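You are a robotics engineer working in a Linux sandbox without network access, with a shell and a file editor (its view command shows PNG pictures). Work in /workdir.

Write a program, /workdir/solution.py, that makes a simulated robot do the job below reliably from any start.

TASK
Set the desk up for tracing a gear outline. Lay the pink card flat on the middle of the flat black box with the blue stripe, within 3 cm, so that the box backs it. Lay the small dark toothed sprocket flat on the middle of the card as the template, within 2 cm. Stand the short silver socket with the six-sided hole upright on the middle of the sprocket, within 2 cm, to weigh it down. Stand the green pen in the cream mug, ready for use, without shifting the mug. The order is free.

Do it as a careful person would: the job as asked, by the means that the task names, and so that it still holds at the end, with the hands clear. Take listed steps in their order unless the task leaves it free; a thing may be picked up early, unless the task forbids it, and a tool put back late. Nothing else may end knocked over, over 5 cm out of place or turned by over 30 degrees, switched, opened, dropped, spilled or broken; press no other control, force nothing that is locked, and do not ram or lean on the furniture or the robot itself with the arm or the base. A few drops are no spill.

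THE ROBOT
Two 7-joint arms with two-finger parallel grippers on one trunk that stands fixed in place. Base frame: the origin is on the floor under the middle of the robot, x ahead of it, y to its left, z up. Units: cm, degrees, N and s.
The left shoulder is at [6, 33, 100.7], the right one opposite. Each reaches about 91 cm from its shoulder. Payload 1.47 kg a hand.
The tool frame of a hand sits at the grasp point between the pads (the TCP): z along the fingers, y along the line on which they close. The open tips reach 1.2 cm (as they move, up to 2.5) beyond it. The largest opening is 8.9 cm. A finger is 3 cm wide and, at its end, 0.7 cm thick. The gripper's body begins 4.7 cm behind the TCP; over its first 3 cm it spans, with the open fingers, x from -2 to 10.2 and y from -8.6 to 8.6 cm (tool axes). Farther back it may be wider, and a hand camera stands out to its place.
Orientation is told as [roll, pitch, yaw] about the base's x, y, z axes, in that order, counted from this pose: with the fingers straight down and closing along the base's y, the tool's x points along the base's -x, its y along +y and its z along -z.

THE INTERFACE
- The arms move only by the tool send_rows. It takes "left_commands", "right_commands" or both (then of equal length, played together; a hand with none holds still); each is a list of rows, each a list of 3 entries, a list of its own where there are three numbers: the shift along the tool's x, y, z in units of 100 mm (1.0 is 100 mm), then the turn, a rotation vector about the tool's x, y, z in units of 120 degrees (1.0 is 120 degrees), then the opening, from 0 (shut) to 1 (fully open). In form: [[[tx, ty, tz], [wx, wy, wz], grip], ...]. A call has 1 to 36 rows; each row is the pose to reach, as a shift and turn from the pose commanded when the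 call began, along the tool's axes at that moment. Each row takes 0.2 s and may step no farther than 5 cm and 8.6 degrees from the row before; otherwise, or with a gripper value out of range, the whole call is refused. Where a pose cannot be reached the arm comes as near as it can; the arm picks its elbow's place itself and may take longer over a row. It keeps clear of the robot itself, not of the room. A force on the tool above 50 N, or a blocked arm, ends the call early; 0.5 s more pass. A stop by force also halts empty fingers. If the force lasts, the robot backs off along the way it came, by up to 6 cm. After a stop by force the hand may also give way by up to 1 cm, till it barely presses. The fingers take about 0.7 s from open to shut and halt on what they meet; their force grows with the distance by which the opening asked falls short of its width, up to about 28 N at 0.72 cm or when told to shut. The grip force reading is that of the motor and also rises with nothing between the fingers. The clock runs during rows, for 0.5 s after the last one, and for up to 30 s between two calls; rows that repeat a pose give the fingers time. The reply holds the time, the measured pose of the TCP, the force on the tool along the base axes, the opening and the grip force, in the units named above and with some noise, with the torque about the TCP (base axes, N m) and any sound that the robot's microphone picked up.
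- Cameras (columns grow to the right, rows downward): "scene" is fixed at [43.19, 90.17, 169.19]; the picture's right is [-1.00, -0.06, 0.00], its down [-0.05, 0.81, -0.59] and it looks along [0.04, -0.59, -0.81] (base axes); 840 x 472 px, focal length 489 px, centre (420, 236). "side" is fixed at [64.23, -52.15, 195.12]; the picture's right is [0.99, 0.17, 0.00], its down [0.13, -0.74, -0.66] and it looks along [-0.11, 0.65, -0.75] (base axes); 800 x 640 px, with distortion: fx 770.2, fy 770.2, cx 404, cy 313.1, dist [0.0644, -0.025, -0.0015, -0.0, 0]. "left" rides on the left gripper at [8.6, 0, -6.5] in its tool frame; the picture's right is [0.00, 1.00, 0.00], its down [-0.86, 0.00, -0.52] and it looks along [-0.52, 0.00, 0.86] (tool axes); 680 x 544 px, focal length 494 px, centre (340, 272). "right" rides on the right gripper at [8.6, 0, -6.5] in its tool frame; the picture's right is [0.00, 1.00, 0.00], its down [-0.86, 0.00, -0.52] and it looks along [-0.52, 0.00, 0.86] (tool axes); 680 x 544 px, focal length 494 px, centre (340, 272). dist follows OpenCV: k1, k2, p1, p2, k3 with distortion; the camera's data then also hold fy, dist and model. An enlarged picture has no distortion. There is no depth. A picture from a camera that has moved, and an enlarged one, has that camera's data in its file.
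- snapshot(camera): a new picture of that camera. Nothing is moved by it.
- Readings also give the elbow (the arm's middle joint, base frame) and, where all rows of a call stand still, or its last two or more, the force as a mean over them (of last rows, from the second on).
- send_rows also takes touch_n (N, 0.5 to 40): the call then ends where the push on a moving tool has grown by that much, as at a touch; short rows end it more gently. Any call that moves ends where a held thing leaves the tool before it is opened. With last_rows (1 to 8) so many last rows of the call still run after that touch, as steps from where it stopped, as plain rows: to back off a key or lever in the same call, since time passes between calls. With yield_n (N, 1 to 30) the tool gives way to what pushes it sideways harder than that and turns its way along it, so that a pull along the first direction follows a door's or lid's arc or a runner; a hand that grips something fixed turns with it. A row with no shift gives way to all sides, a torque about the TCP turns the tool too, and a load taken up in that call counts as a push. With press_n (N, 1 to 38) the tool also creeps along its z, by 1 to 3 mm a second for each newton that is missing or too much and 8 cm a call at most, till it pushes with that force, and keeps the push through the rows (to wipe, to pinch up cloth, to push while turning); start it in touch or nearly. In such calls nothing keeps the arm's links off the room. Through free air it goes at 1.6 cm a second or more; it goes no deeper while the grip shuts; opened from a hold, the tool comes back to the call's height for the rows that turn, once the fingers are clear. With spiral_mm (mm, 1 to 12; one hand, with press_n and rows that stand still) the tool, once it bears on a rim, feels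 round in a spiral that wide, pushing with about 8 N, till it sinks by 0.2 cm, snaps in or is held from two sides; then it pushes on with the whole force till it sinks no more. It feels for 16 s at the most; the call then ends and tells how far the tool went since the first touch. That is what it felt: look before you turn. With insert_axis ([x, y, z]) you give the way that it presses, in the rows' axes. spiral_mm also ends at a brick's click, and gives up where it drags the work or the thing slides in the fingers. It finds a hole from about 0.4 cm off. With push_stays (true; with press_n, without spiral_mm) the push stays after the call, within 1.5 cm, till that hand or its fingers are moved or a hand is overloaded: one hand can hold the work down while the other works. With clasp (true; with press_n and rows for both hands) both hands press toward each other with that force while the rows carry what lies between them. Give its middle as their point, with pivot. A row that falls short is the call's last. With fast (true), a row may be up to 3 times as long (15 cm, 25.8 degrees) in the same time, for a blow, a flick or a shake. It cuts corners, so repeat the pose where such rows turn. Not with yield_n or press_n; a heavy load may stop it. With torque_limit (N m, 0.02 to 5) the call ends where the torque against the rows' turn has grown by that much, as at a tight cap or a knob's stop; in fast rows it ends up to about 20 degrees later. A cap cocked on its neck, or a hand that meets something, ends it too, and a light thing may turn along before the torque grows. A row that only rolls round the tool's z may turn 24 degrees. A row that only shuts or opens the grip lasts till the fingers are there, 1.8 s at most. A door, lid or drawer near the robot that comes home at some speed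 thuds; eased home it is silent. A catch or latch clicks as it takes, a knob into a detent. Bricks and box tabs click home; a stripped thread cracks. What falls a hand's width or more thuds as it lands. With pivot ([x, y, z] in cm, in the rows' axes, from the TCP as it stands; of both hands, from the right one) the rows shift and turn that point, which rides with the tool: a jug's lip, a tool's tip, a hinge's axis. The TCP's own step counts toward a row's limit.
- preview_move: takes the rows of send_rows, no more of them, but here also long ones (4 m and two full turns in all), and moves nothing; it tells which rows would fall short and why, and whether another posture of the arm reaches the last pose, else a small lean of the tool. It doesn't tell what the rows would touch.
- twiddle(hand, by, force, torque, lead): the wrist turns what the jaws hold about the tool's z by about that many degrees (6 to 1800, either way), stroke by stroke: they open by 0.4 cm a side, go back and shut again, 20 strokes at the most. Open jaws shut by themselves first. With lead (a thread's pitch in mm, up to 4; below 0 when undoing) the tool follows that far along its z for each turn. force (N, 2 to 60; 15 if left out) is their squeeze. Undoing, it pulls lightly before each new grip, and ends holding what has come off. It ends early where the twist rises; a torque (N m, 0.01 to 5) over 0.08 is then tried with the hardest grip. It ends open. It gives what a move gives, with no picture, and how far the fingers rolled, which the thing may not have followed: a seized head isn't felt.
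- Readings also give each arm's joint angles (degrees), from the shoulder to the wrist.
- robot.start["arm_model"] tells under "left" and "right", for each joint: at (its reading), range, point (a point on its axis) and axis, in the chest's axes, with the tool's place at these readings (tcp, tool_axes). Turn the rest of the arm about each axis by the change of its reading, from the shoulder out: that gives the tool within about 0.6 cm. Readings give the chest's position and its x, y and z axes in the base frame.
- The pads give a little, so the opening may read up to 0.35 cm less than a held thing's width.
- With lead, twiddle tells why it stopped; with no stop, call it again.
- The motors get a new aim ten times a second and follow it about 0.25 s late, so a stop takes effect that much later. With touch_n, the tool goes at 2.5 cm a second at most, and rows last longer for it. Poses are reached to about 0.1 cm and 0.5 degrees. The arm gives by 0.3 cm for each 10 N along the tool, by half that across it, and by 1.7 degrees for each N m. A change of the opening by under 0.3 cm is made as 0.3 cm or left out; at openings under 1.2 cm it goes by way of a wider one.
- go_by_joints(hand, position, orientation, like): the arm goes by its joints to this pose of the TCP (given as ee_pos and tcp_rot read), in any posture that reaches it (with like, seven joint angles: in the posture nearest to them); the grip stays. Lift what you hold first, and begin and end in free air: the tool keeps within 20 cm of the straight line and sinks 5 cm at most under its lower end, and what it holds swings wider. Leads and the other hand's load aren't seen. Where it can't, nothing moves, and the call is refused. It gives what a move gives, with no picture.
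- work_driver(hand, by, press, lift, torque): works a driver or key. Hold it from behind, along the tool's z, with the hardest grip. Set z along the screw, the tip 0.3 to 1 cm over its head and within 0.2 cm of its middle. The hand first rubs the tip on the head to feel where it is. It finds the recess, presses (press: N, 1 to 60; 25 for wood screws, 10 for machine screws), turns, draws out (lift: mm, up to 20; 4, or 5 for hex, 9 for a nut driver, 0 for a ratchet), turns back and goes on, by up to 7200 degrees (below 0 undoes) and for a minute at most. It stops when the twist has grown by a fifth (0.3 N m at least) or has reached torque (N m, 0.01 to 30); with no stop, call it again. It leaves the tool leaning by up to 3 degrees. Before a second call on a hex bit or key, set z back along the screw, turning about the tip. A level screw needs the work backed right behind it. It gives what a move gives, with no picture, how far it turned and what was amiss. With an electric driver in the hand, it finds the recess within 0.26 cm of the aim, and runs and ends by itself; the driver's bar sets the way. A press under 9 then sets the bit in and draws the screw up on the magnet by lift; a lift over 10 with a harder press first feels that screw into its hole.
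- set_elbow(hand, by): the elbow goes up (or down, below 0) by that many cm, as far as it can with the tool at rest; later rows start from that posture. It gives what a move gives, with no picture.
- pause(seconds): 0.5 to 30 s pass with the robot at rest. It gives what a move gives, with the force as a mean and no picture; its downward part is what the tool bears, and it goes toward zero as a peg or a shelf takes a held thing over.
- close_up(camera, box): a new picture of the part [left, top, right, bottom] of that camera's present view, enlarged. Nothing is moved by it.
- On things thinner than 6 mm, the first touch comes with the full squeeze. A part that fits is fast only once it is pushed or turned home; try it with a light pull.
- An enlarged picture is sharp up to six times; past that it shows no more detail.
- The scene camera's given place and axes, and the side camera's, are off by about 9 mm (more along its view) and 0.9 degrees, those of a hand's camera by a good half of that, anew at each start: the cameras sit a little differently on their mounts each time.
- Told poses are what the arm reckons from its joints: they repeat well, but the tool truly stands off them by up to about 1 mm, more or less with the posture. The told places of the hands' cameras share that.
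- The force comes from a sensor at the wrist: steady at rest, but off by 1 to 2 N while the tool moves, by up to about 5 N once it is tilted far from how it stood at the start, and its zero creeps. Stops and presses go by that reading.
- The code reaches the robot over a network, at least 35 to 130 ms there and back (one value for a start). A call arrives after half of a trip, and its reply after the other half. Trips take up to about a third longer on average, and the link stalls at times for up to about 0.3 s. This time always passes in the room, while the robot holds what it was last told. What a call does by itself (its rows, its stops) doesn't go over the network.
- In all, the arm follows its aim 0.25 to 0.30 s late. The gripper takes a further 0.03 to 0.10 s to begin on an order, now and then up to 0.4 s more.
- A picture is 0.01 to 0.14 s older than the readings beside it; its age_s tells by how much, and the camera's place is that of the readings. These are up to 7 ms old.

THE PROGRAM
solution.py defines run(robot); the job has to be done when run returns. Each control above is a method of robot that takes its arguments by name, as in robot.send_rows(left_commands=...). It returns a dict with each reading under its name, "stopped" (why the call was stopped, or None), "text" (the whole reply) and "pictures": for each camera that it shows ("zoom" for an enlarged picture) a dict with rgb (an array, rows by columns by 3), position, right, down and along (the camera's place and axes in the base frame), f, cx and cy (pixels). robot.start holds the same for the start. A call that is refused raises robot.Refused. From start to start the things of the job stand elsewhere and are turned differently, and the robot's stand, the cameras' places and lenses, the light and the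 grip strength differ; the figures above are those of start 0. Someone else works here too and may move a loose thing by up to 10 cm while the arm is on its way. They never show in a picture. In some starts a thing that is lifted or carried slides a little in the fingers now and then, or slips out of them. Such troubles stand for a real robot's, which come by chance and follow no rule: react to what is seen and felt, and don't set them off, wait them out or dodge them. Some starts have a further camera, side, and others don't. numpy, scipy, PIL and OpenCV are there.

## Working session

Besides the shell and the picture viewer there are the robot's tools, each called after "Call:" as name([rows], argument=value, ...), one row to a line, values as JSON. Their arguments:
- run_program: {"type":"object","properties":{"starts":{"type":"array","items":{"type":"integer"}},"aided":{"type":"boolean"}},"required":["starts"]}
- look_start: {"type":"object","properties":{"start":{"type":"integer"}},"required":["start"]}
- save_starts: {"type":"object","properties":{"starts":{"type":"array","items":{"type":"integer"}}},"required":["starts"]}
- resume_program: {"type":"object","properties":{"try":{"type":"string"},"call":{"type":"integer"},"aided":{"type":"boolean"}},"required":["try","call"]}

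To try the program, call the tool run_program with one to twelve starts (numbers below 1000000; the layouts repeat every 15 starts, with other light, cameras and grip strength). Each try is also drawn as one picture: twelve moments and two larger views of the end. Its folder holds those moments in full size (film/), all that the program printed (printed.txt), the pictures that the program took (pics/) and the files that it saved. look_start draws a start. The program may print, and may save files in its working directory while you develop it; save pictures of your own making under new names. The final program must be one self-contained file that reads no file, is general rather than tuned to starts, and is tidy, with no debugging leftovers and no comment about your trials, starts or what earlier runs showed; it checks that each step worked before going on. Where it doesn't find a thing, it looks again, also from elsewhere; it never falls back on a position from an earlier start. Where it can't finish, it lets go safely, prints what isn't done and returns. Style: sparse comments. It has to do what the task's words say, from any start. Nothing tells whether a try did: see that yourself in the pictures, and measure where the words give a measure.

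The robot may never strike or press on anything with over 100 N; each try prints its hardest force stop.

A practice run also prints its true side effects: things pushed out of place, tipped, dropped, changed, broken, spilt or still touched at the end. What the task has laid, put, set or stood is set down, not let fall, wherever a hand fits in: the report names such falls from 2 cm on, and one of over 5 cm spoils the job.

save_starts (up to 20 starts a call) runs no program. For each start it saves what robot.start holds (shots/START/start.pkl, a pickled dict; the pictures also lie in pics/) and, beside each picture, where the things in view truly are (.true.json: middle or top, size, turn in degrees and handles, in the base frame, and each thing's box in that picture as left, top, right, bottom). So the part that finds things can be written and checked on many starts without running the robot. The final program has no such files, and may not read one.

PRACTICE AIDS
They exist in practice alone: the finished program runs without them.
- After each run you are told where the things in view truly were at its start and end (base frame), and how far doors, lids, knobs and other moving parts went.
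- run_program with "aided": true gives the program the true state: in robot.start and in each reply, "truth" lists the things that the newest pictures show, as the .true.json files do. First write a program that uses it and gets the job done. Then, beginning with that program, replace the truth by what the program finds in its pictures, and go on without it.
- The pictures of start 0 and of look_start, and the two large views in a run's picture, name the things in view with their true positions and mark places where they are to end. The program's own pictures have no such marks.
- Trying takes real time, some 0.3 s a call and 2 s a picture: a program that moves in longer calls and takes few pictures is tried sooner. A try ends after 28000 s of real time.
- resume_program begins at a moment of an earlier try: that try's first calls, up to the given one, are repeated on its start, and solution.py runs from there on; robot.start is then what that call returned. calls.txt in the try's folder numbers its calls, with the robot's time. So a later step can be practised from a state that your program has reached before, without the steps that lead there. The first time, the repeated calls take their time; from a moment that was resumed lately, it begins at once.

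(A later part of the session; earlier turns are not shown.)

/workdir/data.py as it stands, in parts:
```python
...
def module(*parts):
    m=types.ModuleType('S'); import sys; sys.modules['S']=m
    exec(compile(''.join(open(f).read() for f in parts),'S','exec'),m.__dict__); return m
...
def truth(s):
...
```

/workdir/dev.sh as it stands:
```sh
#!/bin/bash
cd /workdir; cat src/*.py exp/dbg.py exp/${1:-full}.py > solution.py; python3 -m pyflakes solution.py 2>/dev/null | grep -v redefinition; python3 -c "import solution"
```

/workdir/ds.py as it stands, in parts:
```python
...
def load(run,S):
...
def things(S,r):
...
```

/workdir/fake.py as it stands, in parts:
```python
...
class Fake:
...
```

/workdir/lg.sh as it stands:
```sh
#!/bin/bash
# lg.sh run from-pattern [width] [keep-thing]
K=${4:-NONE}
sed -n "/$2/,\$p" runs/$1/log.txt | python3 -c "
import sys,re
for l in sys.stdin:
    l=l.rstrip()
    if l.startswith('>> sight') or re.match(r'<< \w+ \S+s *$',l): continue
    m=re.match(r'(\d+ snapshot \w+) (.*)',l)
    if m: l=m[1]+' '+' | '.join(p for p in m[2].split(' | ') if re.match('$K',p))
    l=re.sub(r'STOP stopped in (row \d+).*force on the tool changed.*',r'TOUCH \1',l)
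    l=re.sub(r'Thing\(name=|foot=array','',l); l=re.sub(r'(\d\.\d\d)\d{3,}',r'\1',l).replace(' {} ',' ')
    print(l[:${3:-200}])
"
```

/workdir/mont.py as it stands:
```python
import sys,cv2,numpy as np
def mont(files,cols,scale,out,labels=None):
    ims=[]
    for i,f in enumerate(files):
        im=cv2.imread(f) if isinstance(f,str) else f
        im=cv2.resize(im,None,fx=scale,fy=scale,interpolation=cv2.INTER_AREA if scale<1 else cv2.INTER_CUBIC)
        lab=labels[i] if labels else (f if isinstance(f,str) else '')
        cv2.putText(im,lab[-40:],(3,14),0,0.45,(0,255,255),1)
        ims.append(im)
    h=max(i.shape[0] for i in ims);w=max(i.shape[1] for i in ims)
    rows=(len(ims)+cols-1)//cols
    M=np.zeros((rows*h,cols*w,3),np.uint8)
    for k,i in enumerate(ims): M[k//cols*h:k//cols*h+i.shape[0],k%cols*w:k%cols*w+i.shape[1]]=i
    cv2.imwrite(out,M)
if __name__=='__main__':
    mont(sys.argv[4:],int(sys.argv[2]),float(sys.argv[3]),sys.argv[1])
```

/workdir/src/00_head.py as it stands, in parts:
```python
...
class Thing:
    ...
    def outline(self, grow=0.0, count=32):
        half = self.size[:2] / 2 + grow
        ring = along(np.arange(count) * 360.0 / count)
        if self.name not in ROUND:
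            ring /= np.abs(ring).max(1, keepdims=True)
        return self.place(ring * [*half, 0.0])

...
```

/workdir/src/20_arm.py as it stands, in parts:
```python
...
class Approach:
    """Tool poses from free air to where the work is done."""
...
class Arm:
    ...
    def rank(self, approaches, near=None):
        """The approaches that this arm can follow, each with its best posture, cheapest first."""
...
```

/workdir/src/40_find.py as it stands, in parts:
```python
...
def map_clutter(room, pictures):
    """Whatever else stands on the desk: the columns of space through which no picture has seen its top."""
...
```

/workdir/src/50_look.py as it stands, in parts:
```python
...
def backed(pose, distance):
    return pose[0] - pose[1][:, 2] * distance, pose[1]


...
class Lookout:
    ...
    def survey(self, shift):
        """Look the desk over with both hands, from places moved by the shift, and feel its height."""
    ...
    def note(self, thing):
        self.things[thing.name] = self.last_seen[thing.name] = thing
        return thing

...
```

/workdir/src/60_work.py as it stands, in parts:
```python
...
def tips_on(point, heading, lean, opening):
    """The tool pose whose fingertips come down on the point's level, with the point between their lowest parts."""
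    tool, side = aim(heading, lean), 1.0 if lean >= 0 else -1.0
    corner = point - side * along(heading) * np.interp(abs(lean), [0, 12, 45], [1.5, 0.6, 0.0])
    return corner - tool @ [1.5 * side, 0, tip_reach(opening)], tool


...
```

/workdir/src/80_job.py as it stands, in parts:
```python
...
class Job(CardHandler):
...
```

```bash
cd /workdir && ./lg.sh 013_start4 '>> stack sprocket' 190 'sprocket' | head -50; cat runs/015_start3/printed.txt runs/016_start3/printed.txt | cut -c1-330
```

```text
>> stack sprocket card
>> plan_grasp 'sprocket', ([ 41.96, -15.78,  81.96]), yaw=0.0, score=1.0)
<< plan_grasp 0.6s ('right', 'cost 1.7 z[ 0.  0. -1.] q[-2, -13, 26, 134, 7, 58, 6]')
>> grasp 'sprocket', ([ 41.96, -15.78,  81.96]), yaw=0.0, score=1.0)
121 t213.1 go_by right 0 [41.89, -15.77, 93.82] [0.0, 0.0, -166.0] F [-0.3, -0.3, 0.5] op 8.84 0.0 q [-1, -13, 26, 134, 7, 58, 6]
122 t213.9 send_ right 1 [41.94, -15.75, 93.85] [-0.1, -0.1, -166.1] F [0.0, -0.1, 0.3] op 8.84 0.0 q [-1, -13, 26, 134, 7, 58, 6]
123 snapshot right sprocket [41.9, -15.8, 82.3] y-56.0 t0
<< sight 0.0s 'sprocket', ([ 41.83, -15.95,  81.96]), yaw=-18.46, score=0.68)
124 t215.3 send_ right 3 [41.77, -15.92, 87.88] [0.3, 0.0, -156.7] F [-0.2, -0.5, 0.4] op 8.84 0.1 q [0, -7, 26, 140, 4, 47, -1]
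125 snapshot right sprocket [41.9, -15.8, 82.3] y-56.0 t0
<< sight 0.1s None
126 pause {'seconds': 0.6}
127 snapshot right sprocket [41.9, -15.8, 82.3] y-56.0 t0
<< sight 0.1s None
!! grasp the sprocket is no longer where it was
!! stack the sprocket is no longer where it was
>> recover
>> stack sprocket card
>> search sprocket
128 t219.4 go_by right 0 [38.33, -13.95, 107.99] [0.0, 31.0, 150.2] F [-0.1, -0.2, 0.0] op 8.84 0.1 q [10, -34, 29, 133, -13, 65, 70]
129 snapshot right sprocket [41.9, -15.8, 82.3] y-56.0 t0
<< sight 0.1s 'sprocket', ([ 42.08, -15.92,  81.96]), yaw=-1.15, score=0.99)
<< search 0.4s 'sprocket', ([ 42.08, -15.92,  81.96]), yaw=-1.15, score=0.99)
>> plan_grasp 'sprocket', ([ 42.08, -15.92,  81.96]), yaw=-1.15, score=0.99)
<< plan_grasp 0.6s ('right', 'cost 1.6 z[ 0.  0. -1.] q[5, -12, 19, 134, 5, 58, 64]')
>> grasp 'sprocket', ([ 42.08, -15.92,  81.96]), yaw=-1.15, score=0.99)
130 t221.4 go_by right 0 [42.02, -15.96, 93.86] [0.1, 0.1, 137.4] F [-0.4, 0.0, 0.0] op 8.84 0.1 q [7, -12, 18, 134, 4, 58, 64]
131 t222.3 send_ right 1 [42.05, -15.91, 93.89] [0.0, 0.2, 137.4] F [-0.3, -0.1, 0.3] op 8.84 0.1 q [7, -12, 18, 134, 4, 58, 65]
132 snapshot right sprocket [41.9, -15.8, 82.3] y-56.0 t0
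<< sight 0.0s 'sprocket', ([ 42.17, -16.04,  81.96]), yaw=2.30, score=0.83)
133 t223.7 send_ right 3 [42.16, -16.0, 87.9] [-0.2, -0.2, 140.6] F [-0.3, -0.1, 0.5] op 8.84 0.1 q [7, -6, 18, 139, 3, 47, 62]
134 snapshot right sprocket [41.9, -15.8, 82.3] y-56.0 t0
<< sight 0.0s 'sprocket', ([ 42.32, -16.26,  81.96]), yaw=-0.57, score=0.70)
135 t225.1 send_ right 3 [42.29, -16.3, 84.23] [0.2, -0.2, 137.9] F [-0.2, -0.1, 0.6] op 8.84 0.1 q [6, -2, 18, 142, 1, 40, 66]
136 t227.4 send_ right 9 {'touch_n': 2.5} [42.33, -16.27, 83.25] [0.0, -0.2, 137.9] F [-0.5, -0.3, 1.3] op 8.87 0.0 q [6, 0, 18, 142, 0, 38, 67] TOUCH row 8
137 t228.2 send_ right 1 [42.28, -16.28, 83.9] [-0.1, 0.3, 137.9] F [-0.2, -0.4, 0.1] op 8.84 0.1 q [6, -2, 18, 142, 0, 39, 67]
138 t230.0 send_ right 1 [42.29, -16.28, 83.9] [-0.2, 0.3, 137.9] F [-0.4, -0.6, 0.4] op 7.2 27.9 q [6, -2, 18, 142, 0, 39, 67]
139 t231.0 send_ right 2 [42.3, -16.28, 83.9] [-0.2, 0.3, 137.9] F [0.3, -0.4, 0.2] op 7.2 27.5 q [6, -2, 18, 142, 0, 39, 67]
140 t232.0 send_ right 2 [42.29, -16.22, 84.84] [-0.2, 0.3, 137.9] F [-0.1, -0.2, -1.1] op 7.2 28.1 q [6, -3, 18, 142, 1, 41, 66]
141 t233.3 send_ right 3 [42.29, -16.23, 90.87] [-0.2, 0.3, 137.9] F [-0.2, -0.2, -1.4] op 7.2 27.6 q [7, -10, 18, 137, 3, 52, 64]
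142 t235.7 go_by right 0 [62.76, -8.35, 102.04] [0.3, 0.1, 123.3] F [-0.1, -0.3, -1.1] op 7.2 28.0 q [13, 31, 16, 66, -8, 84, 84]
143 snapshot right sprocket [62.4, -7.8, 100.4] y-70.0 t1
<< sight 0.1s 'card', ([62.81, -8.53, 85.96]), yaw=109.5, score=0.81)
>> set_down
144 t238.3 send_ right 7 [62.74, -8.55, 89.23] [0.2, -0.3, 123.4] F [-1.3, -0.5, 4.8] op 0.0 22.2 q [12, 34, 15, 84, -9, 64, 85] STOP stopped in row 7 (right hand): the held thing left the t
!! set_down the right arm was stopped: stopped in row 7 (right hand): the held thing left the tool; the commanded pose is now the measured one
!! stack the right arm was stopped: stopped in row 7 (right hand): the held thing left the tool; the commanded pose is now the measured one
>> recover
145 t239.6 send_ right 3 [62.76, -8.54, 93.75] [0.0, -0.1, 123.4] F [-0.2, -0.2, 0.8] op 0.0 21.8 q [12, 31, 15, 80, -8, 70, 84] STOP stopped in row 3 (right hand): the held thing left the t
!! recover the right arm was stopped: stopped in row 3 (right hand): the held thing left the tool; the commanded pose is now the measured one
ph 0.0 cl 0.06 lean 0 dx 0.0 grip 0.00: Fz 0.0 op 7.19 ff 21 dz 0.65 1.66/0 1.66/0 3.06/0 LOST
ph 6.9 cl 0.06 lean 0 dx 0.0 grip 0.00: Fz -0.2 op 7.25 ff 21 dz 0.67 1.68/0 1.63/0 1.67/0 1.70/0 op 7.19
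ph 0.0 cl -0.08 lean 0 dx 0.0 grip 0.00: Fz 0.1 op 7.19 ff 21 dz 0.56 1.63/0 1.64/0 3.13/0 LOST
ph 6.9 cl -0.08 lean 0 dx 0.0 grip 0.00: Fz 2.6 op 7.25 ff 21 dz 0.60 1.61/0 1.61/0 1.67/0 1.97/0 op 7.16
ph 6.9 cl -0.20 lean 0 dx 0.0 grip 0.00: Fz 3.1 op 7.16 ff 20 dz 0.61 1.54/0 1.58/0 2.01/0 2.83/0 LOST
ph 6.9 cl 0.15 lean 0 dx 0.0 grip 0.00: Fz -0.1 op 7.25 ff 20 dz 0.70 1.75/0 1.71/0 3.22/0 LOST
shake 0 ph 0.0 cl 0.04 lean 0 dx 0.0 grip 0.00: Fz 0.0 op 7.19 ff 21 dz 0.65 [0.0 -0.1 1.58 y0 t0 o7.19] [-0.0 -0.0 1.58 y0 t0 o7.19] [-0.0 -0.0 1.58 y0 t0 o7.19] [-0.0 -0.0 1.58 y0 t0 o7.19] [-0.0 -0.0 1.58 y0 t0 o7.19] [-0.0 -0.0 1.58 y0 t0 o7.19] [-0.0 -0.0 1.58 y0 t0 o7.19] op 7.19
shake 1 ph 0.0 cl 0.04 lean 0 dx 0.0 grip 0.00: Fz -0.2 op 7.19 ff 21 dz 0.61 [0.0 -0.0 1.75 y0 t0 o7.19] [0.0 -0.0 1.75 y0 t0 o7.19] [0.0 -0.1 1.74 y0 t0 o7.19] [0.0 -0.0 1.72 y0 t0 o7.19] [-0.0 -0.1 1.72 y0 t0 o7.19] [-0.0 -0.1 1.71 y0 t0 o7.19] [-0.0 0.0 1.77 y0 t0 o7.19] op 7.19
shake 0 ph 6.9 cl 0.04 lean 0 dx 0.0 grip 0.00: Fz 0.0 op 7.25 ff 21 dz 0.64 [0.1 -0.1 1.69 y-6 t0 o7.25] [0.1 -0.1 1.69 y-6 t0 o7.25] [0.1 -0.1 1.69 y-6 t0 o7.25] [0.1 -0.1 1.69 y-6 t0 o7.25] [0.1 -0.1 1.69 y-6 t0 o7.25] [0.1 -0.1 1.69 y-6 t0 o7.25] [0.1 -0.1 1.69 y-6 t0 o7.25] op 7.25
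shake 1 ph 6.9 cl 0.04 lean 0 dx 0.0 grip 0.00: Fz 0.5 op 7.25 ff 21 dz 0.65 [0.1 -0.0 1.69 y-5 t0 o7.25] [0.1 -0.0 1.75 y-5 t0 o7.25] [0.1 0.0 1.67 y-5 t0 o7.25] [0.1 -0.1 1.76 y-1 t0 o7.16] [0.7 3.5 3.14 y0 t0 o0.00] LOST
shake 4 ph 6.9 cl 0.04 lean 0 dx 0.0 grip 0.00: Fz -0.1 op 7.25 ff 21 dz 0.65 [0.1 -0.1 1.55 y-6 t0 o7.25] [0.0 -0.0 1.60 y-6 t0 o7.25] [0.0 -0.1 1.59 y-5 t0 o7.25] [0.0 -0.1 1.58 y-6 t0 o7.25] [0.0 -0.1 1.67 y-1 t0 o7.16] [-0.0 -0.1 1.69 y-1 t0 o7.16] [-1.0 -0.2 3.11 y-1 t0 o0.00] LOST
```

```bash
cd /workdir && cat fake.py && cat data.py | head -40 && cat ed.py && cat t5.py | head -60
```

```text
"""Kinematic stand-in for the robot, for checking plans offline."""
import pickle,json,glob,numpy as np
from scipy.spatial.transform import Rotation as Rot
class Refused(Exception): pass
class Fake:
    Refused=Refused
    def __init__(s,n,S):
        s.S=S; s.start=pickle.load(open(f'/workdir/shots/{n}/start.pkl','rb')); s.st={k:v for k,v in s.start.items() if k not in('pictures','arm_model')}
        s.ch={h:S.Chain(s.start,h) for h in('left','right')}; s.log=[]
    def set(s,h,q):
        p,R=(a[0] for a in s.ch[h].forward(q)[:2]); s.st[h+'_joint angles']=list(q); s.st[h+'_ee_pos']=list(p); s.st[h+'_tcp_rot']=list(Rot.from_matrix(R@s.S.FINGERS_DOWN).as_euler('xyz',degrees=True))
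    def go_by_joints(s,hand,position,orientation,like):
        d=abs(np.array(like)-s.st[hand+'_joint angles']).max(); s.st['time']+=.7+d/50; s.set(hand,np.array(like)); s.log.append(('hop',hand,np.round(like))); return dict(s.st,stopped=None)
    def snapshot(s,camera): return dict(s.st,pictures={})
import glob,json,re,numpy as np,util,types
def module(*parts):
    m=types.ModuleType('S'); import sys; sys.modules['S']=m
    exec(compile(''.join(open(f).read() for f in parts),'S','exec'),m.__dict__); return m
NAMES={'index card':'card','drive belt box':'box','thirteen-tooth sprocket':'sprocket','socket':'socket','pen':'pen','mug':'mug'}
def truth(s):
    T={}
    for f in glob.glob(f'/workdir/shots/{s%15}/pics/*.true.json'):
        for t in json.load(open(f))['things']:
            if t['name'] in NAMES:
                c=np.array(t['centre']); c[2]=82; y=t['yaw']; n=NAMES[t['name']]
                if n=='mug': c-=1.9*np.array([np.cos(np.radians(y)),np.sin(np.radians(y)),0])
                if n=='box': y+=90
                T[n]=(c,y)
    return T
def hand_pics(d): return [(f,f.split('_')[-1][:-4]) for f in sorted(glob.glob(d+'/pics/*.png')) if re.search('_(left|right).png',f)]
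MOUNT=np.array([8.6,0,-6.5]); C=np.array([[0,1,0],[-.8561,0,-.5168],[-.5168,0,.8561]]).T
def picture(S,f,c,opening=8.87,**k):
    d=util.load(f); R=np.array([d['right'],d['down'],d['along']]).T@C.T
    return S.Picture(d,c,(d['position']-R@MOUNT,R),opening,**k)
def sub(f,a,b):
    f='/workdir/src/'+f if '/' not in f else f
    s=open(f).read(); assert s.count(a)==1,(f,a,s.count(a)); open(f,'w').write(s.replace(a,b))
def cut(f,a,b,new):
    "replace from the start of a up to the start of b"
    f='/workdir/src/'+f if '/' not in f else f
    s=open(f).read(); assert s.count(a)==1,(f,a,s.count(a)); i=s.index(a); j=s.index(b,i+1) if b else len(s); open(f,'w').write(s[:i]+new+s[j:])
import data,util,glob,numpy as np,cv2,time,sys
from mont import mont
np.set_printoptions(precision=2,suppress=True,linewidth=200)
S=data.module('src/00_head.py','src/10_model.py','src/30_camera.py','src/40_find.py')
ims=[]
for d in sorted(glob.glob('runs/006_*')):
    s=int(d.split('start')[1]); T=data.truth(s); t=time.time()
    P=[data.picture(S,f,c) for f,c in data.hand_pics(d)]
    cal=S.Calibration(P); l=cal.level; v=cal.values.copy(); n=cal._on_desk().sum(); cal.pin_level(82.)
    room=S.Room(); room.level=82.
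    for p in P: p.mask_hand(.25)
    S.measure_desk(room,P)
    print(s,'level %.2f n %d shift %.2f'%(l,n,abs(v-cal.values).max()),'desk %.2f %.2f'%(room.front,room.back),room.ends)
    for n in ('box','mug','card','pen','sprocket','socket'):
        F=[S.detect(p,room,n) for p in P]; F=[f for f in F if f]
        print('   ',n,' '.join('%.2f:%.1f/%d'%(f.score,S.apart(f.foot,T[n][0]),S.wrap(f.yaw-T[n][1],S.SEARCH[n][3] or 360)) for f in F))
        if F: room.things[n]=max(F,key=lambda f:f.score)
    S.map_clutter(room,P); print('    %.1fs'%(time.time()-t))
    H=np.zeros((100,190)); q=room.clutter.data[:-1]; np.maximum.at(H,((q[:,0]-15).astype(int),(95-q[:,1]).astype(int)),q[:,2]-82+5)
    im=cv2.resize(cv2.applyColorMap((H*6).astype(np.uint8),cv2.COLORMAP_JET),None,fx=2.5,fy=2.5,interpolation=0)
    for t in room.things.values(): o=t.outline(); cv2.polylines(im,[np.c_[(95-o[:,1])*2.5,(o[:,0]-15)*2.5].astype(np.int32)],True,(255,255,255))
    ims.append(im[::-1].copy())
mont(ims,4,1,'v/a.png')
```

```bash
cd /workdir && ls runs | tr '\n' ' '; cat > exp/sv.py <<'EOF'
@guarded
def run(robot):
    import pickle
    job=Job(robot); job.survey(np.zeros(3)); r=job.room
    pickle.dump(dict(level=r.level,front=r.front,back=r.back,ends=r.ends,heights=r.heights,pts=r.clutter.data,things={n:(t.foot,t.yaw,t.score) for n,t in r.things.items()}),open('room.pkl','wb'))
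    print(len(r.things),'things',' '.join('%s %.2f'%(n,t.score) for n,t in r.things.items()))
EOF
./dev.sh sv
```

```text
002_start0 003_start0 004_start0 005_start0 006_start0 006_start1 006_start13 006_start14 006_start5 006_start6 006_start8 006_start9 007_start0 007_start9 008_start0 008_start9 009_start0 009_start9 010_start0 010_start9 011_start0 011_start9 012_start0 013_start0 013_start1 013_start13 013_start4 014_start0 014_start1 014_start2 014_start3 014_start4 015_start3 016_start3 017_start0 017_start1 017_start4 
```

Call:
run_program(starts=[0,1,2,3,4,5,6,7], aided=true)

```text
start 0: the program ran to its end; ended at 38 s after 22 calls; force stops 0; side effects: none; picture: runs/018_start0/film.png
truly, at the start (base frame, cm): index card middle [44.9, 35.1, 82.1], turned -86.0 degrees; drive belt box middle [67.9, 38.4, 84.0], turned 1.0 degrees; thirteen-tooth sprocket middle [66.8, 3.9, 82.3], turned -155.0 degrees; socket middle [83.3, 29.1, 83.8], turned 174.0 degrees; pen middle [39.1, -1.5, 82.5], turned 55.0 degrees; mug middle [41.1, 62.9, 86.7], turned -86.0 degrees
truly, at the end (base frame, cm): index card middle [44.9, 35.1, 82.1], turned -86.0 degrees; drive belt box middle [67.9, 38.4, 84.0], turned 1.0 degrees; thirteen-tooth sprocket middle [66.8, 3.9, 82.3], turned -155.0 degrees; socket middle [83.3, 29.1, 83.8], turned 174.0 degrees; pen middle [39.1, -1.5, 82.5], turned 55.0 degrees; mug middle [41.1, 62.9, 86.7], turned -86.0 degrees
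truly, parts that move: key cabinet door turns from 0 (shut) to 105 (open) degrees: 0 at the start, 0 to 0 on the way, 0 at the end
6 things box 0.96 mug 0.83 card 0.97 pen 1.00 sprocket 1.00 socket 1.00

start 1: the program ran to its end; ended at 41 s after 23 calls; force stops 0; side effects: none; picture: runs/018_start1/film.png
truly, at the start (base frame, cm): index card middle [30.6, 0.2, 82.1], turned -86.0 degrees; drive belt box middle [56.3, -16.7, 84.0], turned -176.0 degrees; thirteen-tooth sprocket middle [36.9, -27.3, 82.3], turned 124.0 degrees; socket middle [77.8, 3.6, 83.8], turned 89.0 degrees; pen middle [33.2, -17.1, 82.5], turned 26.0 degrees; mug middle [34.6, 32.6, 86.7], turned -152.0 degrees
truly, at the end (base frame, cm): index card middle [30.6, 0.2, 82.1], turned -86.0 degrees; drive belt box middle [56.3, -16.7, 84.0], turned -176.0 degrees; thirteen-tooth sprocket middle [36.9, -27.3, 82.3], turned 124.0 degrees; socket middle [77.8, 3.6, 83.8], turned 89.0 degrees; pen middle [33.2, -17.1, 82.5], turned 26.0 degrees; mug middle [34.6, 32.6, 86.7], turned -152.0 degrees
truly, parts that move: key cabinet door turns from 0 (shut) to 105 (open) degrees: 0 at the start, 0 to 0 on the way, 0 at the end; radio volume knob turns from 0 (shut) to 270 (open) degrees: 0 at the start, 0 to 0 on the way, 0 at the end; radio tuning knob turns from 0 (shut) to 270 (open) degrees: 0 at the start, 0 to 0 on the way, 0 at the end
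5 things box 0.94 card 0.96 pen 1.00 sprocket 1.00 socket 1.00

start 2: the program ran to its end; ended at 40 s after 23 calls; force stops 0; side effects: none; picture: runs/018_start2/film.png
truly, at the start (base frame, cm): index card middle [38.1, 2.9, 82.1], turned -86.0 degrees; drive belt box middle [75.2, 1.4, 84.0], turned -18.0 degrees; thirteen-tooth sprocket middle [66.8, -22.9, 82.3], turned -48.0 degrees; socket middle [79.3, 31.7, 83.8], turned 18.0 degrees; pen middle [47.7, -0.2, 82.5], turned -81.0 degrees; mug middle [50.0, 28.5, 86.7], turned 58.0 degrees
truly, at the end (base frame, cm): index card middle [38.1, 2.9, 82.1], turned -86.0 degrees; drive belt box middle [75.2, 1.4, 84.0], turned -18.0 degrees; thirteen-tooth sprocket middle [66.8, -22.9, 82.3], turned -48.0 degrees; socket middle [79.3, 31.7, 83.8], turned 18.0 degrees; pen middle [47.7, -0.2, 82.5], turned -81.0 degrees; mug middle [50.0, 28.5, 86.7], turned 58.0 degrees
truly, parts that move: radio volume knob turns from 0 (shut) to 270 (open) degrees: 0 at the start, 0 to 0 on the way, 0 at the end; key cabinet door turns from 0 (shut) to 105 (open) degrees: 0 at the start, 0 to 0 on the way, 0 at the end
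6 things box 0.96 mug 0.93 card 0.98 pen 1.00 sprocket 1.00 socket 1.00

start 3: the program ran to its end; ended at 40 s after 23 calls; force stops 0; side effects: none; picture: runs/018_start3/film.png
truly, at the start (base frame, cm): index card middle [39.5, -17.6, 82.1], turned -86.0 degrees; drive belt box middle [60.7, -3.9, 84.0], turned -17.0 degrees; thirteen-tooth sprocket middle [61.6, -28.9, 82.3], turned 37.0 degrees; socket middle [80.4, 4.6, 83.8], turned -49.0 degrees; pen middle [33.9, -2.1, 82.5], turned -125.0 degrees; mug middle [57.9, 35.6, 86.7], turned -173.0 degrees
truly, at the end (base frame, cm): index card middle [39.5, -17.6, 82.1], turned -86.0 degrees; drive belt box middle [60.7, -3.9, 84.0], turned -17.0 degrees; thirteen-tooth sprocket middle [61.6, -28.9, 82.3], turned 37.0 degrees; socket middle [80.4, 4.6, 83.8], turned -49.0 degrees; pen middle [33.9, -2.1, 82.5], turned -125.0 degrees; mug middle [57.9, 35.6, 86.7], turned -173.0 degrees
truly, parts that move: key cabinet door turns from 0 (shut) to 105 (open) degrees: 0 at the start, 0 to 0 on the way, 0 at the end; radio volume knob turns from 0 (shut) to 270 (open) degrees: 0 at the start, 0 to 0 on the way, 0 at the end
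6 things box 0.98 mug 1.00 card 0.98 pen 1.00 sprocket 1.00 socket 1.00

start 4: the program ran to its end; ended at 37 s after 23 calls; force stops 0; side effects: none; picture: runs/018_start4/film.png
truly, at the start (base frame, cm): index card middle [66.4, 37.5, 82.1], turned -86.0 degrees; drive belt box middle [62.9, -7.9, 84.0], turned -159.0 degrees; thirteen-tooth sprocket middle [41.9, -15.8, 82.3], turned -56.0 degrees; socket middle [66.7, 23.3, 83.8], turned 70.0 degrees; pen middle [43.1, 9.7, 82.5], turned 52.0 degrees; mug middle [36.7, 42.4, 86.7], turned -134.0 degrees
truly, at the end (base frame, cm): index card middle [66.4, 37.5, 82.1], turned -86.0 degrees; drive belt box middle [62.9, -7.9, 84.0], turned -159.0 degrees; thirteen-tooth sprocket middle [41.9, -15.8, 82.3], turned -56.0 degrees; socket middle [66.7, 23.3, 83.8], turned 70.0 degrees; pen middle [43.1, 9.7, 82.5], turned 52.0 degrees; mug middle [36.7, 42.4, 86.7], turned -134.0 degrees
truly, parts that move: radio volume knob turns from 0 (shut) to 270 (open) degrees: 0 at the start, 0 to 0 on the way, 0 at the end; radio tuning knob turns from 0 (shut) to 270 (open) degrees: 0 at the start, 0 to 0 on the way, 0 at the end; key cabinet door turns from 0 (shut) to 105 (open) degrees: 0 at the start, 0 to 0 on the way, 0 at the end
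6 things box 0.97 mug 0.95 card 0.96 pen 1.00 sprocket 1.00 socket 1.00

start 5: the program ran to its end; ended at 40 s after 23 calls; force stops 0; side effects: none; picture: runs/018_start5/film.png
truly, at the start (base frame, cm): index card middle [55.2, 21.5, 82.1], turned -86.0 degrees; drive belt box middle [49.6, 4.4, 84.0], turned 83.0 degrees; thirteen-tooth sprocket middle [47.8, -34.0, 82.3], turned 86.0 degrees; socket middle [57.4, 33.4, 83.8], turned 121.0 degrees; pen middle [46.9, -13.1, 82.5], turned -132.0 degrees; mug middle [54.9, 45.9, 86.7], turned 167.0 degrees
truly, at the end (base frame, cm): index card middle [55.2, 21.5, 82.1], turned -86.0 degrees; drive belt box middle [49.6, 4.4, 84.0], turned 83.0 degrees; thirteen-tooth sprocket middle [47.8, -34.0, 82.3], turned 86.0 degrees; socket middle [57.4, 33.4, 83.8], turned 121.0 degrees; pen middle [46.9, -13.1, 82.5], turned -132.0 degrees; mug middle [54.9, 45.9, 86.7], turned 167.0 degrees
truly, parts that move: key cabinet door turns from 0 (shut) to 105 (open) degrees: 0 at the start, 0 to 0 on the way, 0 at the end
6 things box 0.87 mug 1.00 card 0.97 pen 1.00 sprocket 1.00 socket 1.00

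start 6: the program ran to its end; ended at 41 s after 24 calls; force stops 0; side effects: none; picture: runs/018_start6/film.png
truly, at the start (base frame, cm): index card middle [29.5, 8.1, 82.1], turned -86.0 degrees; drive belt box middle [64.0, 7.1, 84.0], turned -100.0 degrees; thirteen-tooth sprocket middle [44.4, -37.9, 82.3], turned -117.0 degrees; socket middle [64.6, 42.2, 83.8], turned 127.0 degrees; pen middle [45.1, 7.4, 82.5], turned 94.0 degrees; mug middle [51.8, 43.3, 86.7], turned -149.0 degrees; ring binder middle [65.0, 55.0, 97.9], turned -90.0 degrees
truly, at the end (base frame, cm): index card middle [29.5, 8.1, 82.1], turned -86.0 degrees; drive belt box middle [64.0, 7.1, 84.0], turned -100.0 degrees; thirteen-tooth sprocket middle [44.4, -37.9, 82.3], turned -117.0 degrees; socket middle [64.6, 42.2, 83.8], turned 127.0 degrees; pen middle [45.1, 7.4, 82.5], turned 94.0 degrees; mug middle [51.8, 43.3, 86.7], turned -149.0 degrees; desk chest top drawer middle [46.0, 35.0, 60.3], slid to 0.0 (shut 0.0, open 41.6); ring binder middle [65.0, 55.0, 97.9], turned -90.0 degrees
truly, parts that move: radio volume knob turns from 0 (shut) to 270 (open) degrees: 0 at the start, 0 to 0 on the way, 0 at the end; key cabinet door turns from 0 (shut) to 105 (open) degrees: 0 at the start, 0 to 0 on the way, 0 at the end; heater fan turns from 0 (shut) to 360 (open) degrees: 0 at the start, 0 to 0 on the way, 0 at the end; desk chest top drawer slides from 0 (shut) to 416 (open) mm: 0 at the start, 0 to 0 on the way, 0 at the end; desk chest second drawer slides from 0 (shut) to 416 (open) mm: 0 at the start, 0 to 0 on the way, 0 at the end
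6 things box 0.98 mug 0.99 card 0.99 pen 1.00 sprocket 1.00 socket 1.00

start 7: the program ran to its end; ended at 41 s after 23 calls; force stops 0; side effects: none; picture: runs/018_start7/film.png
truly, at the start (base frame, cm): index card middle [47.6, -12.8, 82.1], turned -86.0 degrees; drive belt box middle [70.1, -9.6, 84.0], turned -114.0 degrees; thirteen-tooth sprocket middle [45.4, -36.0, 82.3], turned 95.0 degrees; socket middle [58.6, 7.4, 83.8], turned -112.0 degrees; pen middle [56.4, -33.5, 82.5], turned 92.0 degrees; mug middle [44.4, 33.2, 86.7], turned -35.0 degrees
truly, at the end (base frame, cm): index card middle [47.6, -12.8, 82.1], turned -86.0 degrees; drive belt box middle [70.1, -9.6, 84.0], turned -114.0 degrees; thirteen-tooth sprocket middle [45.4, -36.0, 82.3], turned 95.0 degrees; socket middle [58.6, 7.4, 83.8], turned -112.0 degrees; pen middle [56.4, -33.5, 82.5], turned 92.0 degrees; mug middle [44.4, 33.2, 86.7], turned -35.0 degrees
truly, parts that move: key cabinet door turns from 0 (shut) to 105 (open) degrees: 0 at the start, 0 to 0 on the way, 0 at the end
6 things box 0.98 mug 0.88 card 0.95 pen 1.00 sprocket 1.00 socket 1.00
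```

Call:
run_program(starts=[8,9,10,11,12,13,14], aided=true)

```text
start 8: the program ran to its end; ended at 42 s after 23 calls; force stops 0; side effects: none; picture: runs/019_start8/film.png
truly, at the start (base frame, cm): index card middle [41.8, 28.6, 82.1], turned -86.0 degrees; drive belt box middle [77.4, 18.6, 84.0], turned -91.0 degrees; thirteen-tooth sprocket middle [49.9, -13.9, 82.3], turned -51.0 degrees; socket middle [78.5, 50.7, 83.8], turned -91.0 degrees; pen middle [49.7, -1.7, 82.5], turned 16.0 degrees; mug middle [59.7, 51.2, 86.7], turned -49.0 degrees
truly, at the end (base frame, cm): index card middle [41.8, 28.6, 82.1], turned -86.0 degrees; drive belt box middle [77.4, 18.6, 84.0], turned -91.0 degrees; thirteen-tooth sprocket middle [49.9, -13.9, 82.3], turned -51.0 degrees; socket middle [78.5, 50.7, 83.8], turned -91.0 degrees; pen middle [49.7, -1.7, 82.5], turned 16.0 degrees; mug middle [59.7, 51.2, 86.7], turned -49.0 degrees
truly, parts that move: key cabinet door turns from 0 (shut) to 105 (open) degrees: 0 at the start, 0 to 0 on the way, 0 at the end
6 things box 0.84 mug 0.96 card 0.92 pen 0.98 sprocket 1.00 socket 1.00

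start 9: the program ran to its end; ended at 40 s after 23 calls; force stops 0; side effects: none; picture: runs/019_start9/film.png
truly, at the start (base frame, cm): index card middle [33.9, 32.2, 82.1], turned -86.0 degrees; drive belt box middle [69.1, 2.2, 84.0], turned 60.0 degrees; thirteen-tooth sprocket middle [82.6, -18.5, 82.3], turned -48.0 degrees; socket middle [76.2, 36.3, 83.8], turned -26.0 degrees; pen middle [42.6, -3.4, 82.5], turned 50.0 degrees; mug middle [59.2, 33.1, 86.7], turned -97.0 degrees
truly, at the end (base frame, cm): index card middle [33.9, 32.2, 82.1], turned -86.0 degrees; drive belt box middle [69.1, 2.2, 84.0], turned 60.0 degrees; thirteen-tooth sprocket middle [82.6, -18.5, 82.3], turned -48.0 degrees; socket middle [76.2, 36.3, 83.8], turned -26.0 degrees; pen middle [42.6, -3.4, 82.5], turned 50.0 degrees; mug middle [59.2, 33.1, 86.7], turned -97.0 degrees
truly, parts that move: key cabinet door turns from 0 (shut) to 105 (open) degrees: 0 at the start, 0 to 0 on the way, 0 at the end; heater fan turns from 0 (shut) to 360 (open) degrees: 0 at the start, 0 to 0 on the way, 0 at the end
6 things box 0.98 mug 0.98 card 0.98 pen 1.00 sprocket 1.00 socket 1.00

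start 10: the program ran to its end; ended at 41 s after 23 calls; force stops 0; side effects: none; picture: runs/019_start10/film.png
truly, at the start (base frame, cm): index card middle [33.8, 27.7, 82.1], turned -86.0 degrees; drive belt box middle [71.1, 14.9, 84.0], turned -132.0 degrees; thirteen-tooth sprocket middle [80.0, -14.9, 82.3], turned -32.0 degrees; socket middle [73.0, 46.1, 83.8], turned 112.0 degrees; pen middle [43.5, 15.8, 82.5], turned -113.0 degrees; mug middle [37.6, 47.5, 86.7], turned -4.0 degrees
truly, at the end (base frame, cm): index card middle [33.8, 27.7, 82.1], turned -86.0 degrees; drive belt box middle [71.1, 14.9, 84.0], turned -132.0 degrees; thirteen-tooth sprocket middle [80.0, -14.9, 82.3], turned -32.0 degrees; socket middle [73.0, 46.1, 83.8], turned 112.0 degrees; pen middle [43.5, 15.8, 82.5], turned -113.0 degrees; mug middle [37.6, 47.5, 86.7], turned -4.0 degrees
truly, parts that move: radio volume knob turns from 0 (shut) to 270 (open) degrees: 0 at the start, 0 to 0 on the way, 0 at the end; radio tuning knob turns from 0 (shut) to 270 (open) degrees: 0 at the start, 0 to 0 on the way, 0 at the end; key cabinet door turns from 0 (shut) to 105 (open) degrees: 0 at the start, 0 to 0 on the way, 0 at the end; desk chest top drawer slides from 0 (shut) to 416 (open) mm: 0 at the start, 0 to 0 on the way, 0 at the end
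5 things box 0.96 mug 0.93 pen 1.00 sprocket 1.00 socket 1.00

start 11: the program ran to its end; ended at 41 s after 23 calls; force stops 0; side effects: none; picture: runs/019_start11/film.png
truly, at the start (base frame, cm): index card middle [37.3, -8.5, 82.1], turned -86.0 degrees; drive belt box middle [74.7, -9.5, 84.0], turned -31.0 degrees; thirteen-tooth sprocket middle [58.4, -40.0, 82.3], turned 119.0 degrees; socket middle [71.0, 35.6, 83.8], turned -81.0 degrees; pen middle [45.1, -24.7, 82.5], turned 65.0 degrees; mug middle [45.0, 37.6, 86.7], turned -29.0 degrees
truly, at the end (base frame, cm): index card middle [37.3, -8.5, 82.1], turned -86.0 degrees; drive belt box middle [74.7, -9.5, 84.0], turned -31.0 degrees; thirteen-tooth sprocket middle [58.4, -40.0, 82.3], turned 119.0 degrees; socket middle [71.0, 35.6, 83.8], turned -81.0 degrees; pen middle [45.1, -24.7, 82.5], turned 65.0 degrees; mug middle [45.0, 37.6, 86.7], turned -29.0 degrees
truly, parts that move: radio volume knob turns from 0 (shut) to 270 (open) degrees: 0 at the start, 0 to 0 on the way, 0 at the end; key cabinet door turns from 0 (shut) to 105 (open) degrees: 0 at the start, 0 to 0 on the way, 0 at the end
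6 things box 0.93 mug 0.96 card 0.98 pen 1.00 sprocket 1.00 socket 1.00

start 12: the program ran to its end; ended at 43 s after 24 calls; force stops 0; side effects: none; picture: runs/019_start12/film.png
truly, at the start (base frame, cm): index card middle [45.6, 23.9, 82.1], turned -86.0 degrees; drive belt box middle [71.9, 5.1, 84.0], turned -84.0 degrees; thirteen-tooth sprocket middle [65.9, -31.7, 82.3], turned 133.0 degrees; socket middle [57.0, 22.8, 83.8], turned -86.0 degrees; pen middle [34.4, 8.8, 82.5], turned -96.0 degrees; mug middle [38.0, 49.6, 86.7], turned 95.0 degrees
truly, at the end (base frame, cm): index card middle [45.6, 23.9, 82.1], turned -86.0 degrees; drive belt box middle [71.9, 5.1, 84.0], turned -84.0 degrees; thirteen-tooth sprocket middle [65.9, -31.7, 82.3], turned 133.0 degrees; socket middle [57.0, 22.8, 83.8], turned -86.0 degrees; pen middle [34.4, 8.8, 82.5], turned -96.0 degrees; mug middle [38.0, 49.6, 86.7], turned 95.0 degrees
truly, parts that move: key cabinet door turns from 0 (shut) to 105 (open) degrees: 0 at the start, 0 to 0 on the way, 0 at the end; heater fan turns from 0 (shut) to 360 (open) degrees: 0 at the start, 0 to 0 on the way, 0 at the end
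6 things box 0.88 mug 0.94 card 0.91 pen 1.00 sprocket 1.00 socket 1.00

start 13: the program ran to its end; ended at 38 s after 22 calls; force stops 0; side effects: none; picture: runs/019_start13/film.png
truly, at the start (base frame, cm): index card middle [61.0, 23.1, 82.1], turned -86.0 degrees; drive belt box middle [77.7, 8.4, 84.0], turned -166.0 degrees; thirteen-tooth sprocket middle [79.6, -14.4, 82.3], turned 40.0 degrees; socket middle [63.8, 45.2, 83.8], turned -166.0 degrees; pen middle [40.3, 2.4, 82.5], turned 174.0 degrees; mug middle [44.6, 49.0, 86.7], turned 90.0 degrees; ring binder middle [70.0, 60.0, 97.9], turned -90.0 degrees
truly, at the end (base frame, cm): index card middle [61.0, 23.1, 82.1], turned -86.0 degrees; drive belt box middle [77.7, 8.4, 84.0], turned -166.0 degrees; thirteen-tooth sprocket middle [79.6, -14.4, 82.3], turned 40.0 degrees; socket middle [63.8, 45.2, 83.8], turned -166.0 degrees; pen middle [40.3, 2.4, 82.5], turned 174.0 degrees; mug middle [44.6, 49.0, 86.7], turned 90.0 degrees; desk chest top drawer middle [51.0, 40.0, 60.3], slid to 0.0 (shut 0.0, open 41.6)
truly, parts that move: key cabinet door turns from 0 (shut) to 105 (open) degrees: 0 at the start, 0 to 0 on the way, 0 at the end; desk chest top drawer slides from 0 (shut) to 416 (open) mm: 0 at the start, 0 to 0 on the way, 0 at the end
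6 things box 0.92 mug 0.99 card 0.82 pen 1.00 sprocket 0.99 socket 1.00

start 14: the program ran to its end; ended at 40 s after 24 calls; force stops 0; side effects: none; picture: runs/019_start14/film.png
truly, at the start (base frame, cm): index card middle [28.5, 7.0, 82.1], turned -86.0 degrees; drive belt box middle [71.9, -2.3, 84.0], turned 175.0 degrees; thirteen-tooth sprocket middle [39.3, -37.5, 82.3], turned 140.0 degrees; socket middle [48.0, 16.4, 83.8], turned -149.0 degrees; pen middle [50.5, -6.3, 82.5], turned -122.0 degrees; mug middle [42.4, 28.8, 86.7], turned 72.0 degrees
truly, at the end (base frame, cm): index card middle [28.5, 7.0, 82.1], turned -86.0 degrees; drive belt box middle [71.9, -2.3, 84.0], turned 175.0 degrees; thirteen-tooth sprocket middle [39.3, -37.5, 82.3], turned 140.0 degrees; socket middle [48.0, 16.4, 83.8], turned -149.0 degrees; pen middle [50.5, -6.3, 82.5], turned -122.0 degrees; mug middle [42.4, 28.8, 86.7], turned 72.0 degrees
truly, parts that move: radio volume knob turns from 0 (shut) to 270 (open) degrees: 0 at the start, 0 to 0 on the way, 0 at the end; radio tuning knob turns from 0 (shut) to 270 (open) degrees: 0 at the start, 0 to 0 on the way, 0 at the end; key cabinet door turns from 0 (shut) to 105 (open) degrees: 0 at the start, 0 to 0 on the way, 0 at the end
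6 things box 0.97 mug 0.92 card 0.91 pen 1.00 sprocket 1.00 socket 1.00
```

```bash
cd /workdir && cat > off.py <<'EOF'
import glob,pickle,numpy as np,data,fake,cv2,time
from scipy.spatial import cKDTree
np.set_printoptions(precision=1,suppress=True,linewidth=200)
S=data.module(*sorted(glob.glob('src/*.py')))
def job(n):
    d=pickle.load(open(glob.glob(f'runs/01[89]_start{n}/room.pkl')[0],'rb'))
    R=fake.Fake(n,S); R.start['pictures']={}
    J=S.Job(R); r=J.room
    r.level,r.front,r.back,r.ends,r.heights=d['level'],d['front'],d['back'],d['ends'],d['heights']
    for k,(f,y,s) in d['things'].items(): J.note(S.Thing(k,f,y,s))
    for k,(c,y) in data.truth(n).items():
        if k not in J.things: J.note(S.Thing(k,np.array([c[0],c[1],r.level]),y))
    S.map_clutter(r,[])
    for a in J.arms: R.set(a.side,a.resting); a.readings.update(R.st); a.commanded=a.pose
    J.calibration=True
    return J,R
K=3
def px(p): p=np.atleast_2d(p); return np.c_[(75-p[:,1])*K,(100-p[:,0])*K].astype(np.int32)
def draw(J,n=''):
    r=J.room; H=np.zeros((80,150)); q=r.clutter.data[:-1]; q=q[(np.abs(q[:,1])<74)&(q[:,0]<99)]
    np.maximum.at(H,((100-q[:,0]).astype(int),(75-q[:,1]).astype(int)),q[:,2]-82+5)
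    im=cv2.resize(cv2.applyColorMap((H*6).astype(np.uint8),cv2.COLORMAP_JET),None,fx=K,fy=K,interpolation=0)
    for t in r.things.values(): cv2.polylines(im,[px(t.outline())],True,(255,255,255))
    cv2.polylines(im,[px(np.array([[r.front,r.ends[0]],[r.front,r.ends[1]],[r.back,r.ends[1]],[r.back,r.ends[0]]]))],True,(128,128,128))
    cv2.putText(im,str(n),(4,235),0,.6,(255,255,255),2)
    return im
EOF
cat > t6.py <<'EOF'
from off import *
from mont import mont
ims=[]
for n in range(15):
    J,R=job(n); im=draw(J,n); sp,box=J.things['sprocket'],J.things['box']; out=[]
    card=S.replace(J.things['card'],foot=box.top,yaw=box.yaw); J.note(card); del J.things['pen']; J.room.pen_in_mug=True
    for arm in J.arms:
        pick=[l for l in (0,-8,8,15,22) if arm.rank([S.Approach([S.backed(p,6),p],8.87,('sprocket','desk')) for h in range(0,360,15) for p in [S.tips_on(sp.foot,h,l,7.2)]])]
        put=[l for l in (0,-8,8,15,22) if arm.rank([S.Approach([S.backed(p,6),p],8.87,('sprocket','desk','card','box')) for h in range(0,360,15) for p in [S.tips_on(card.top,h,l,7.2)]])]
        out.append(f'{arm.side}: pick {pick} put {put}')
    print(n,*out,sep='   ')
    ims.append(im)
mont(ims,3,1,'v/a.png')
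EOF
python3 t6.py
```

```text
0   left: pick [0, -8, 8, 15, 22] put [0, -8, 8, 15, 22]   right: pick [-8, 8, 15, 22] put []
1   left: pick [0, -8, 8, 15, 22] put [-8, 8, 15, 22]   right: pick [0, -8, 8, 15, 22] put [0, -8, 8, 15, 22]
2   left: pick [] put [15, 22]   right: pick [0, -8, 8, 15, 22] put [22]
3   left: pick [] put [0, -8, 8, 15, 22]   right: pick [0, -8, 8, 15, 22] put [0, -8, 8, 15, 22]
4   left: pick [0, -8, 8, 15, 22] put [-8, 8, 15, 22]   right: pick [0, -8, 8, 15, 22] put [0, -8, 8, 15, 22]
5   left: pick [22] put [0, -8, 8, 15, 22]   right: pick [0, -8, 8, 15, 22] put [0, -8, 8, 15, 22]
6   left: pick [] put [0, -8, 8, 15, 22]   right: pick [0, -8, 8, 15, 22] put [-8, 8, 15, 22]
7   left: pick [22] put [15, 22]   right: pick [0, -8, 8, 15, 22] put [0, -8, 8, 15, 22]
8   left: pick [0, -8, 8, 15, 22] put [-8, 8, 15, 22]   right: pick [0, -8, 8, 15, 22] put []
9   left: pick [] put [-8, 8, 15, 22]   right: pick [22] put [-8, 8, 15, 22]
10   left: pick [] put [0, -8, 8, 15, 22]   right: pick [15, 22] put []
11   left: pick [] put []   right: pick [0, -8, 8, 15, 22] put [-8, 8, 15, 22]
12   left: pick [] put [-8, 8, 15, 22]   right: pick [0, -8, 8, 15, 22] put [15, 22]
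13   left: pick [] put [15, 22]   right: pick [15, 22] put []
14   left: pick [22] put [15, 22]   right: pick [0, -8, 8, 15, 22] put [15, 22]
```

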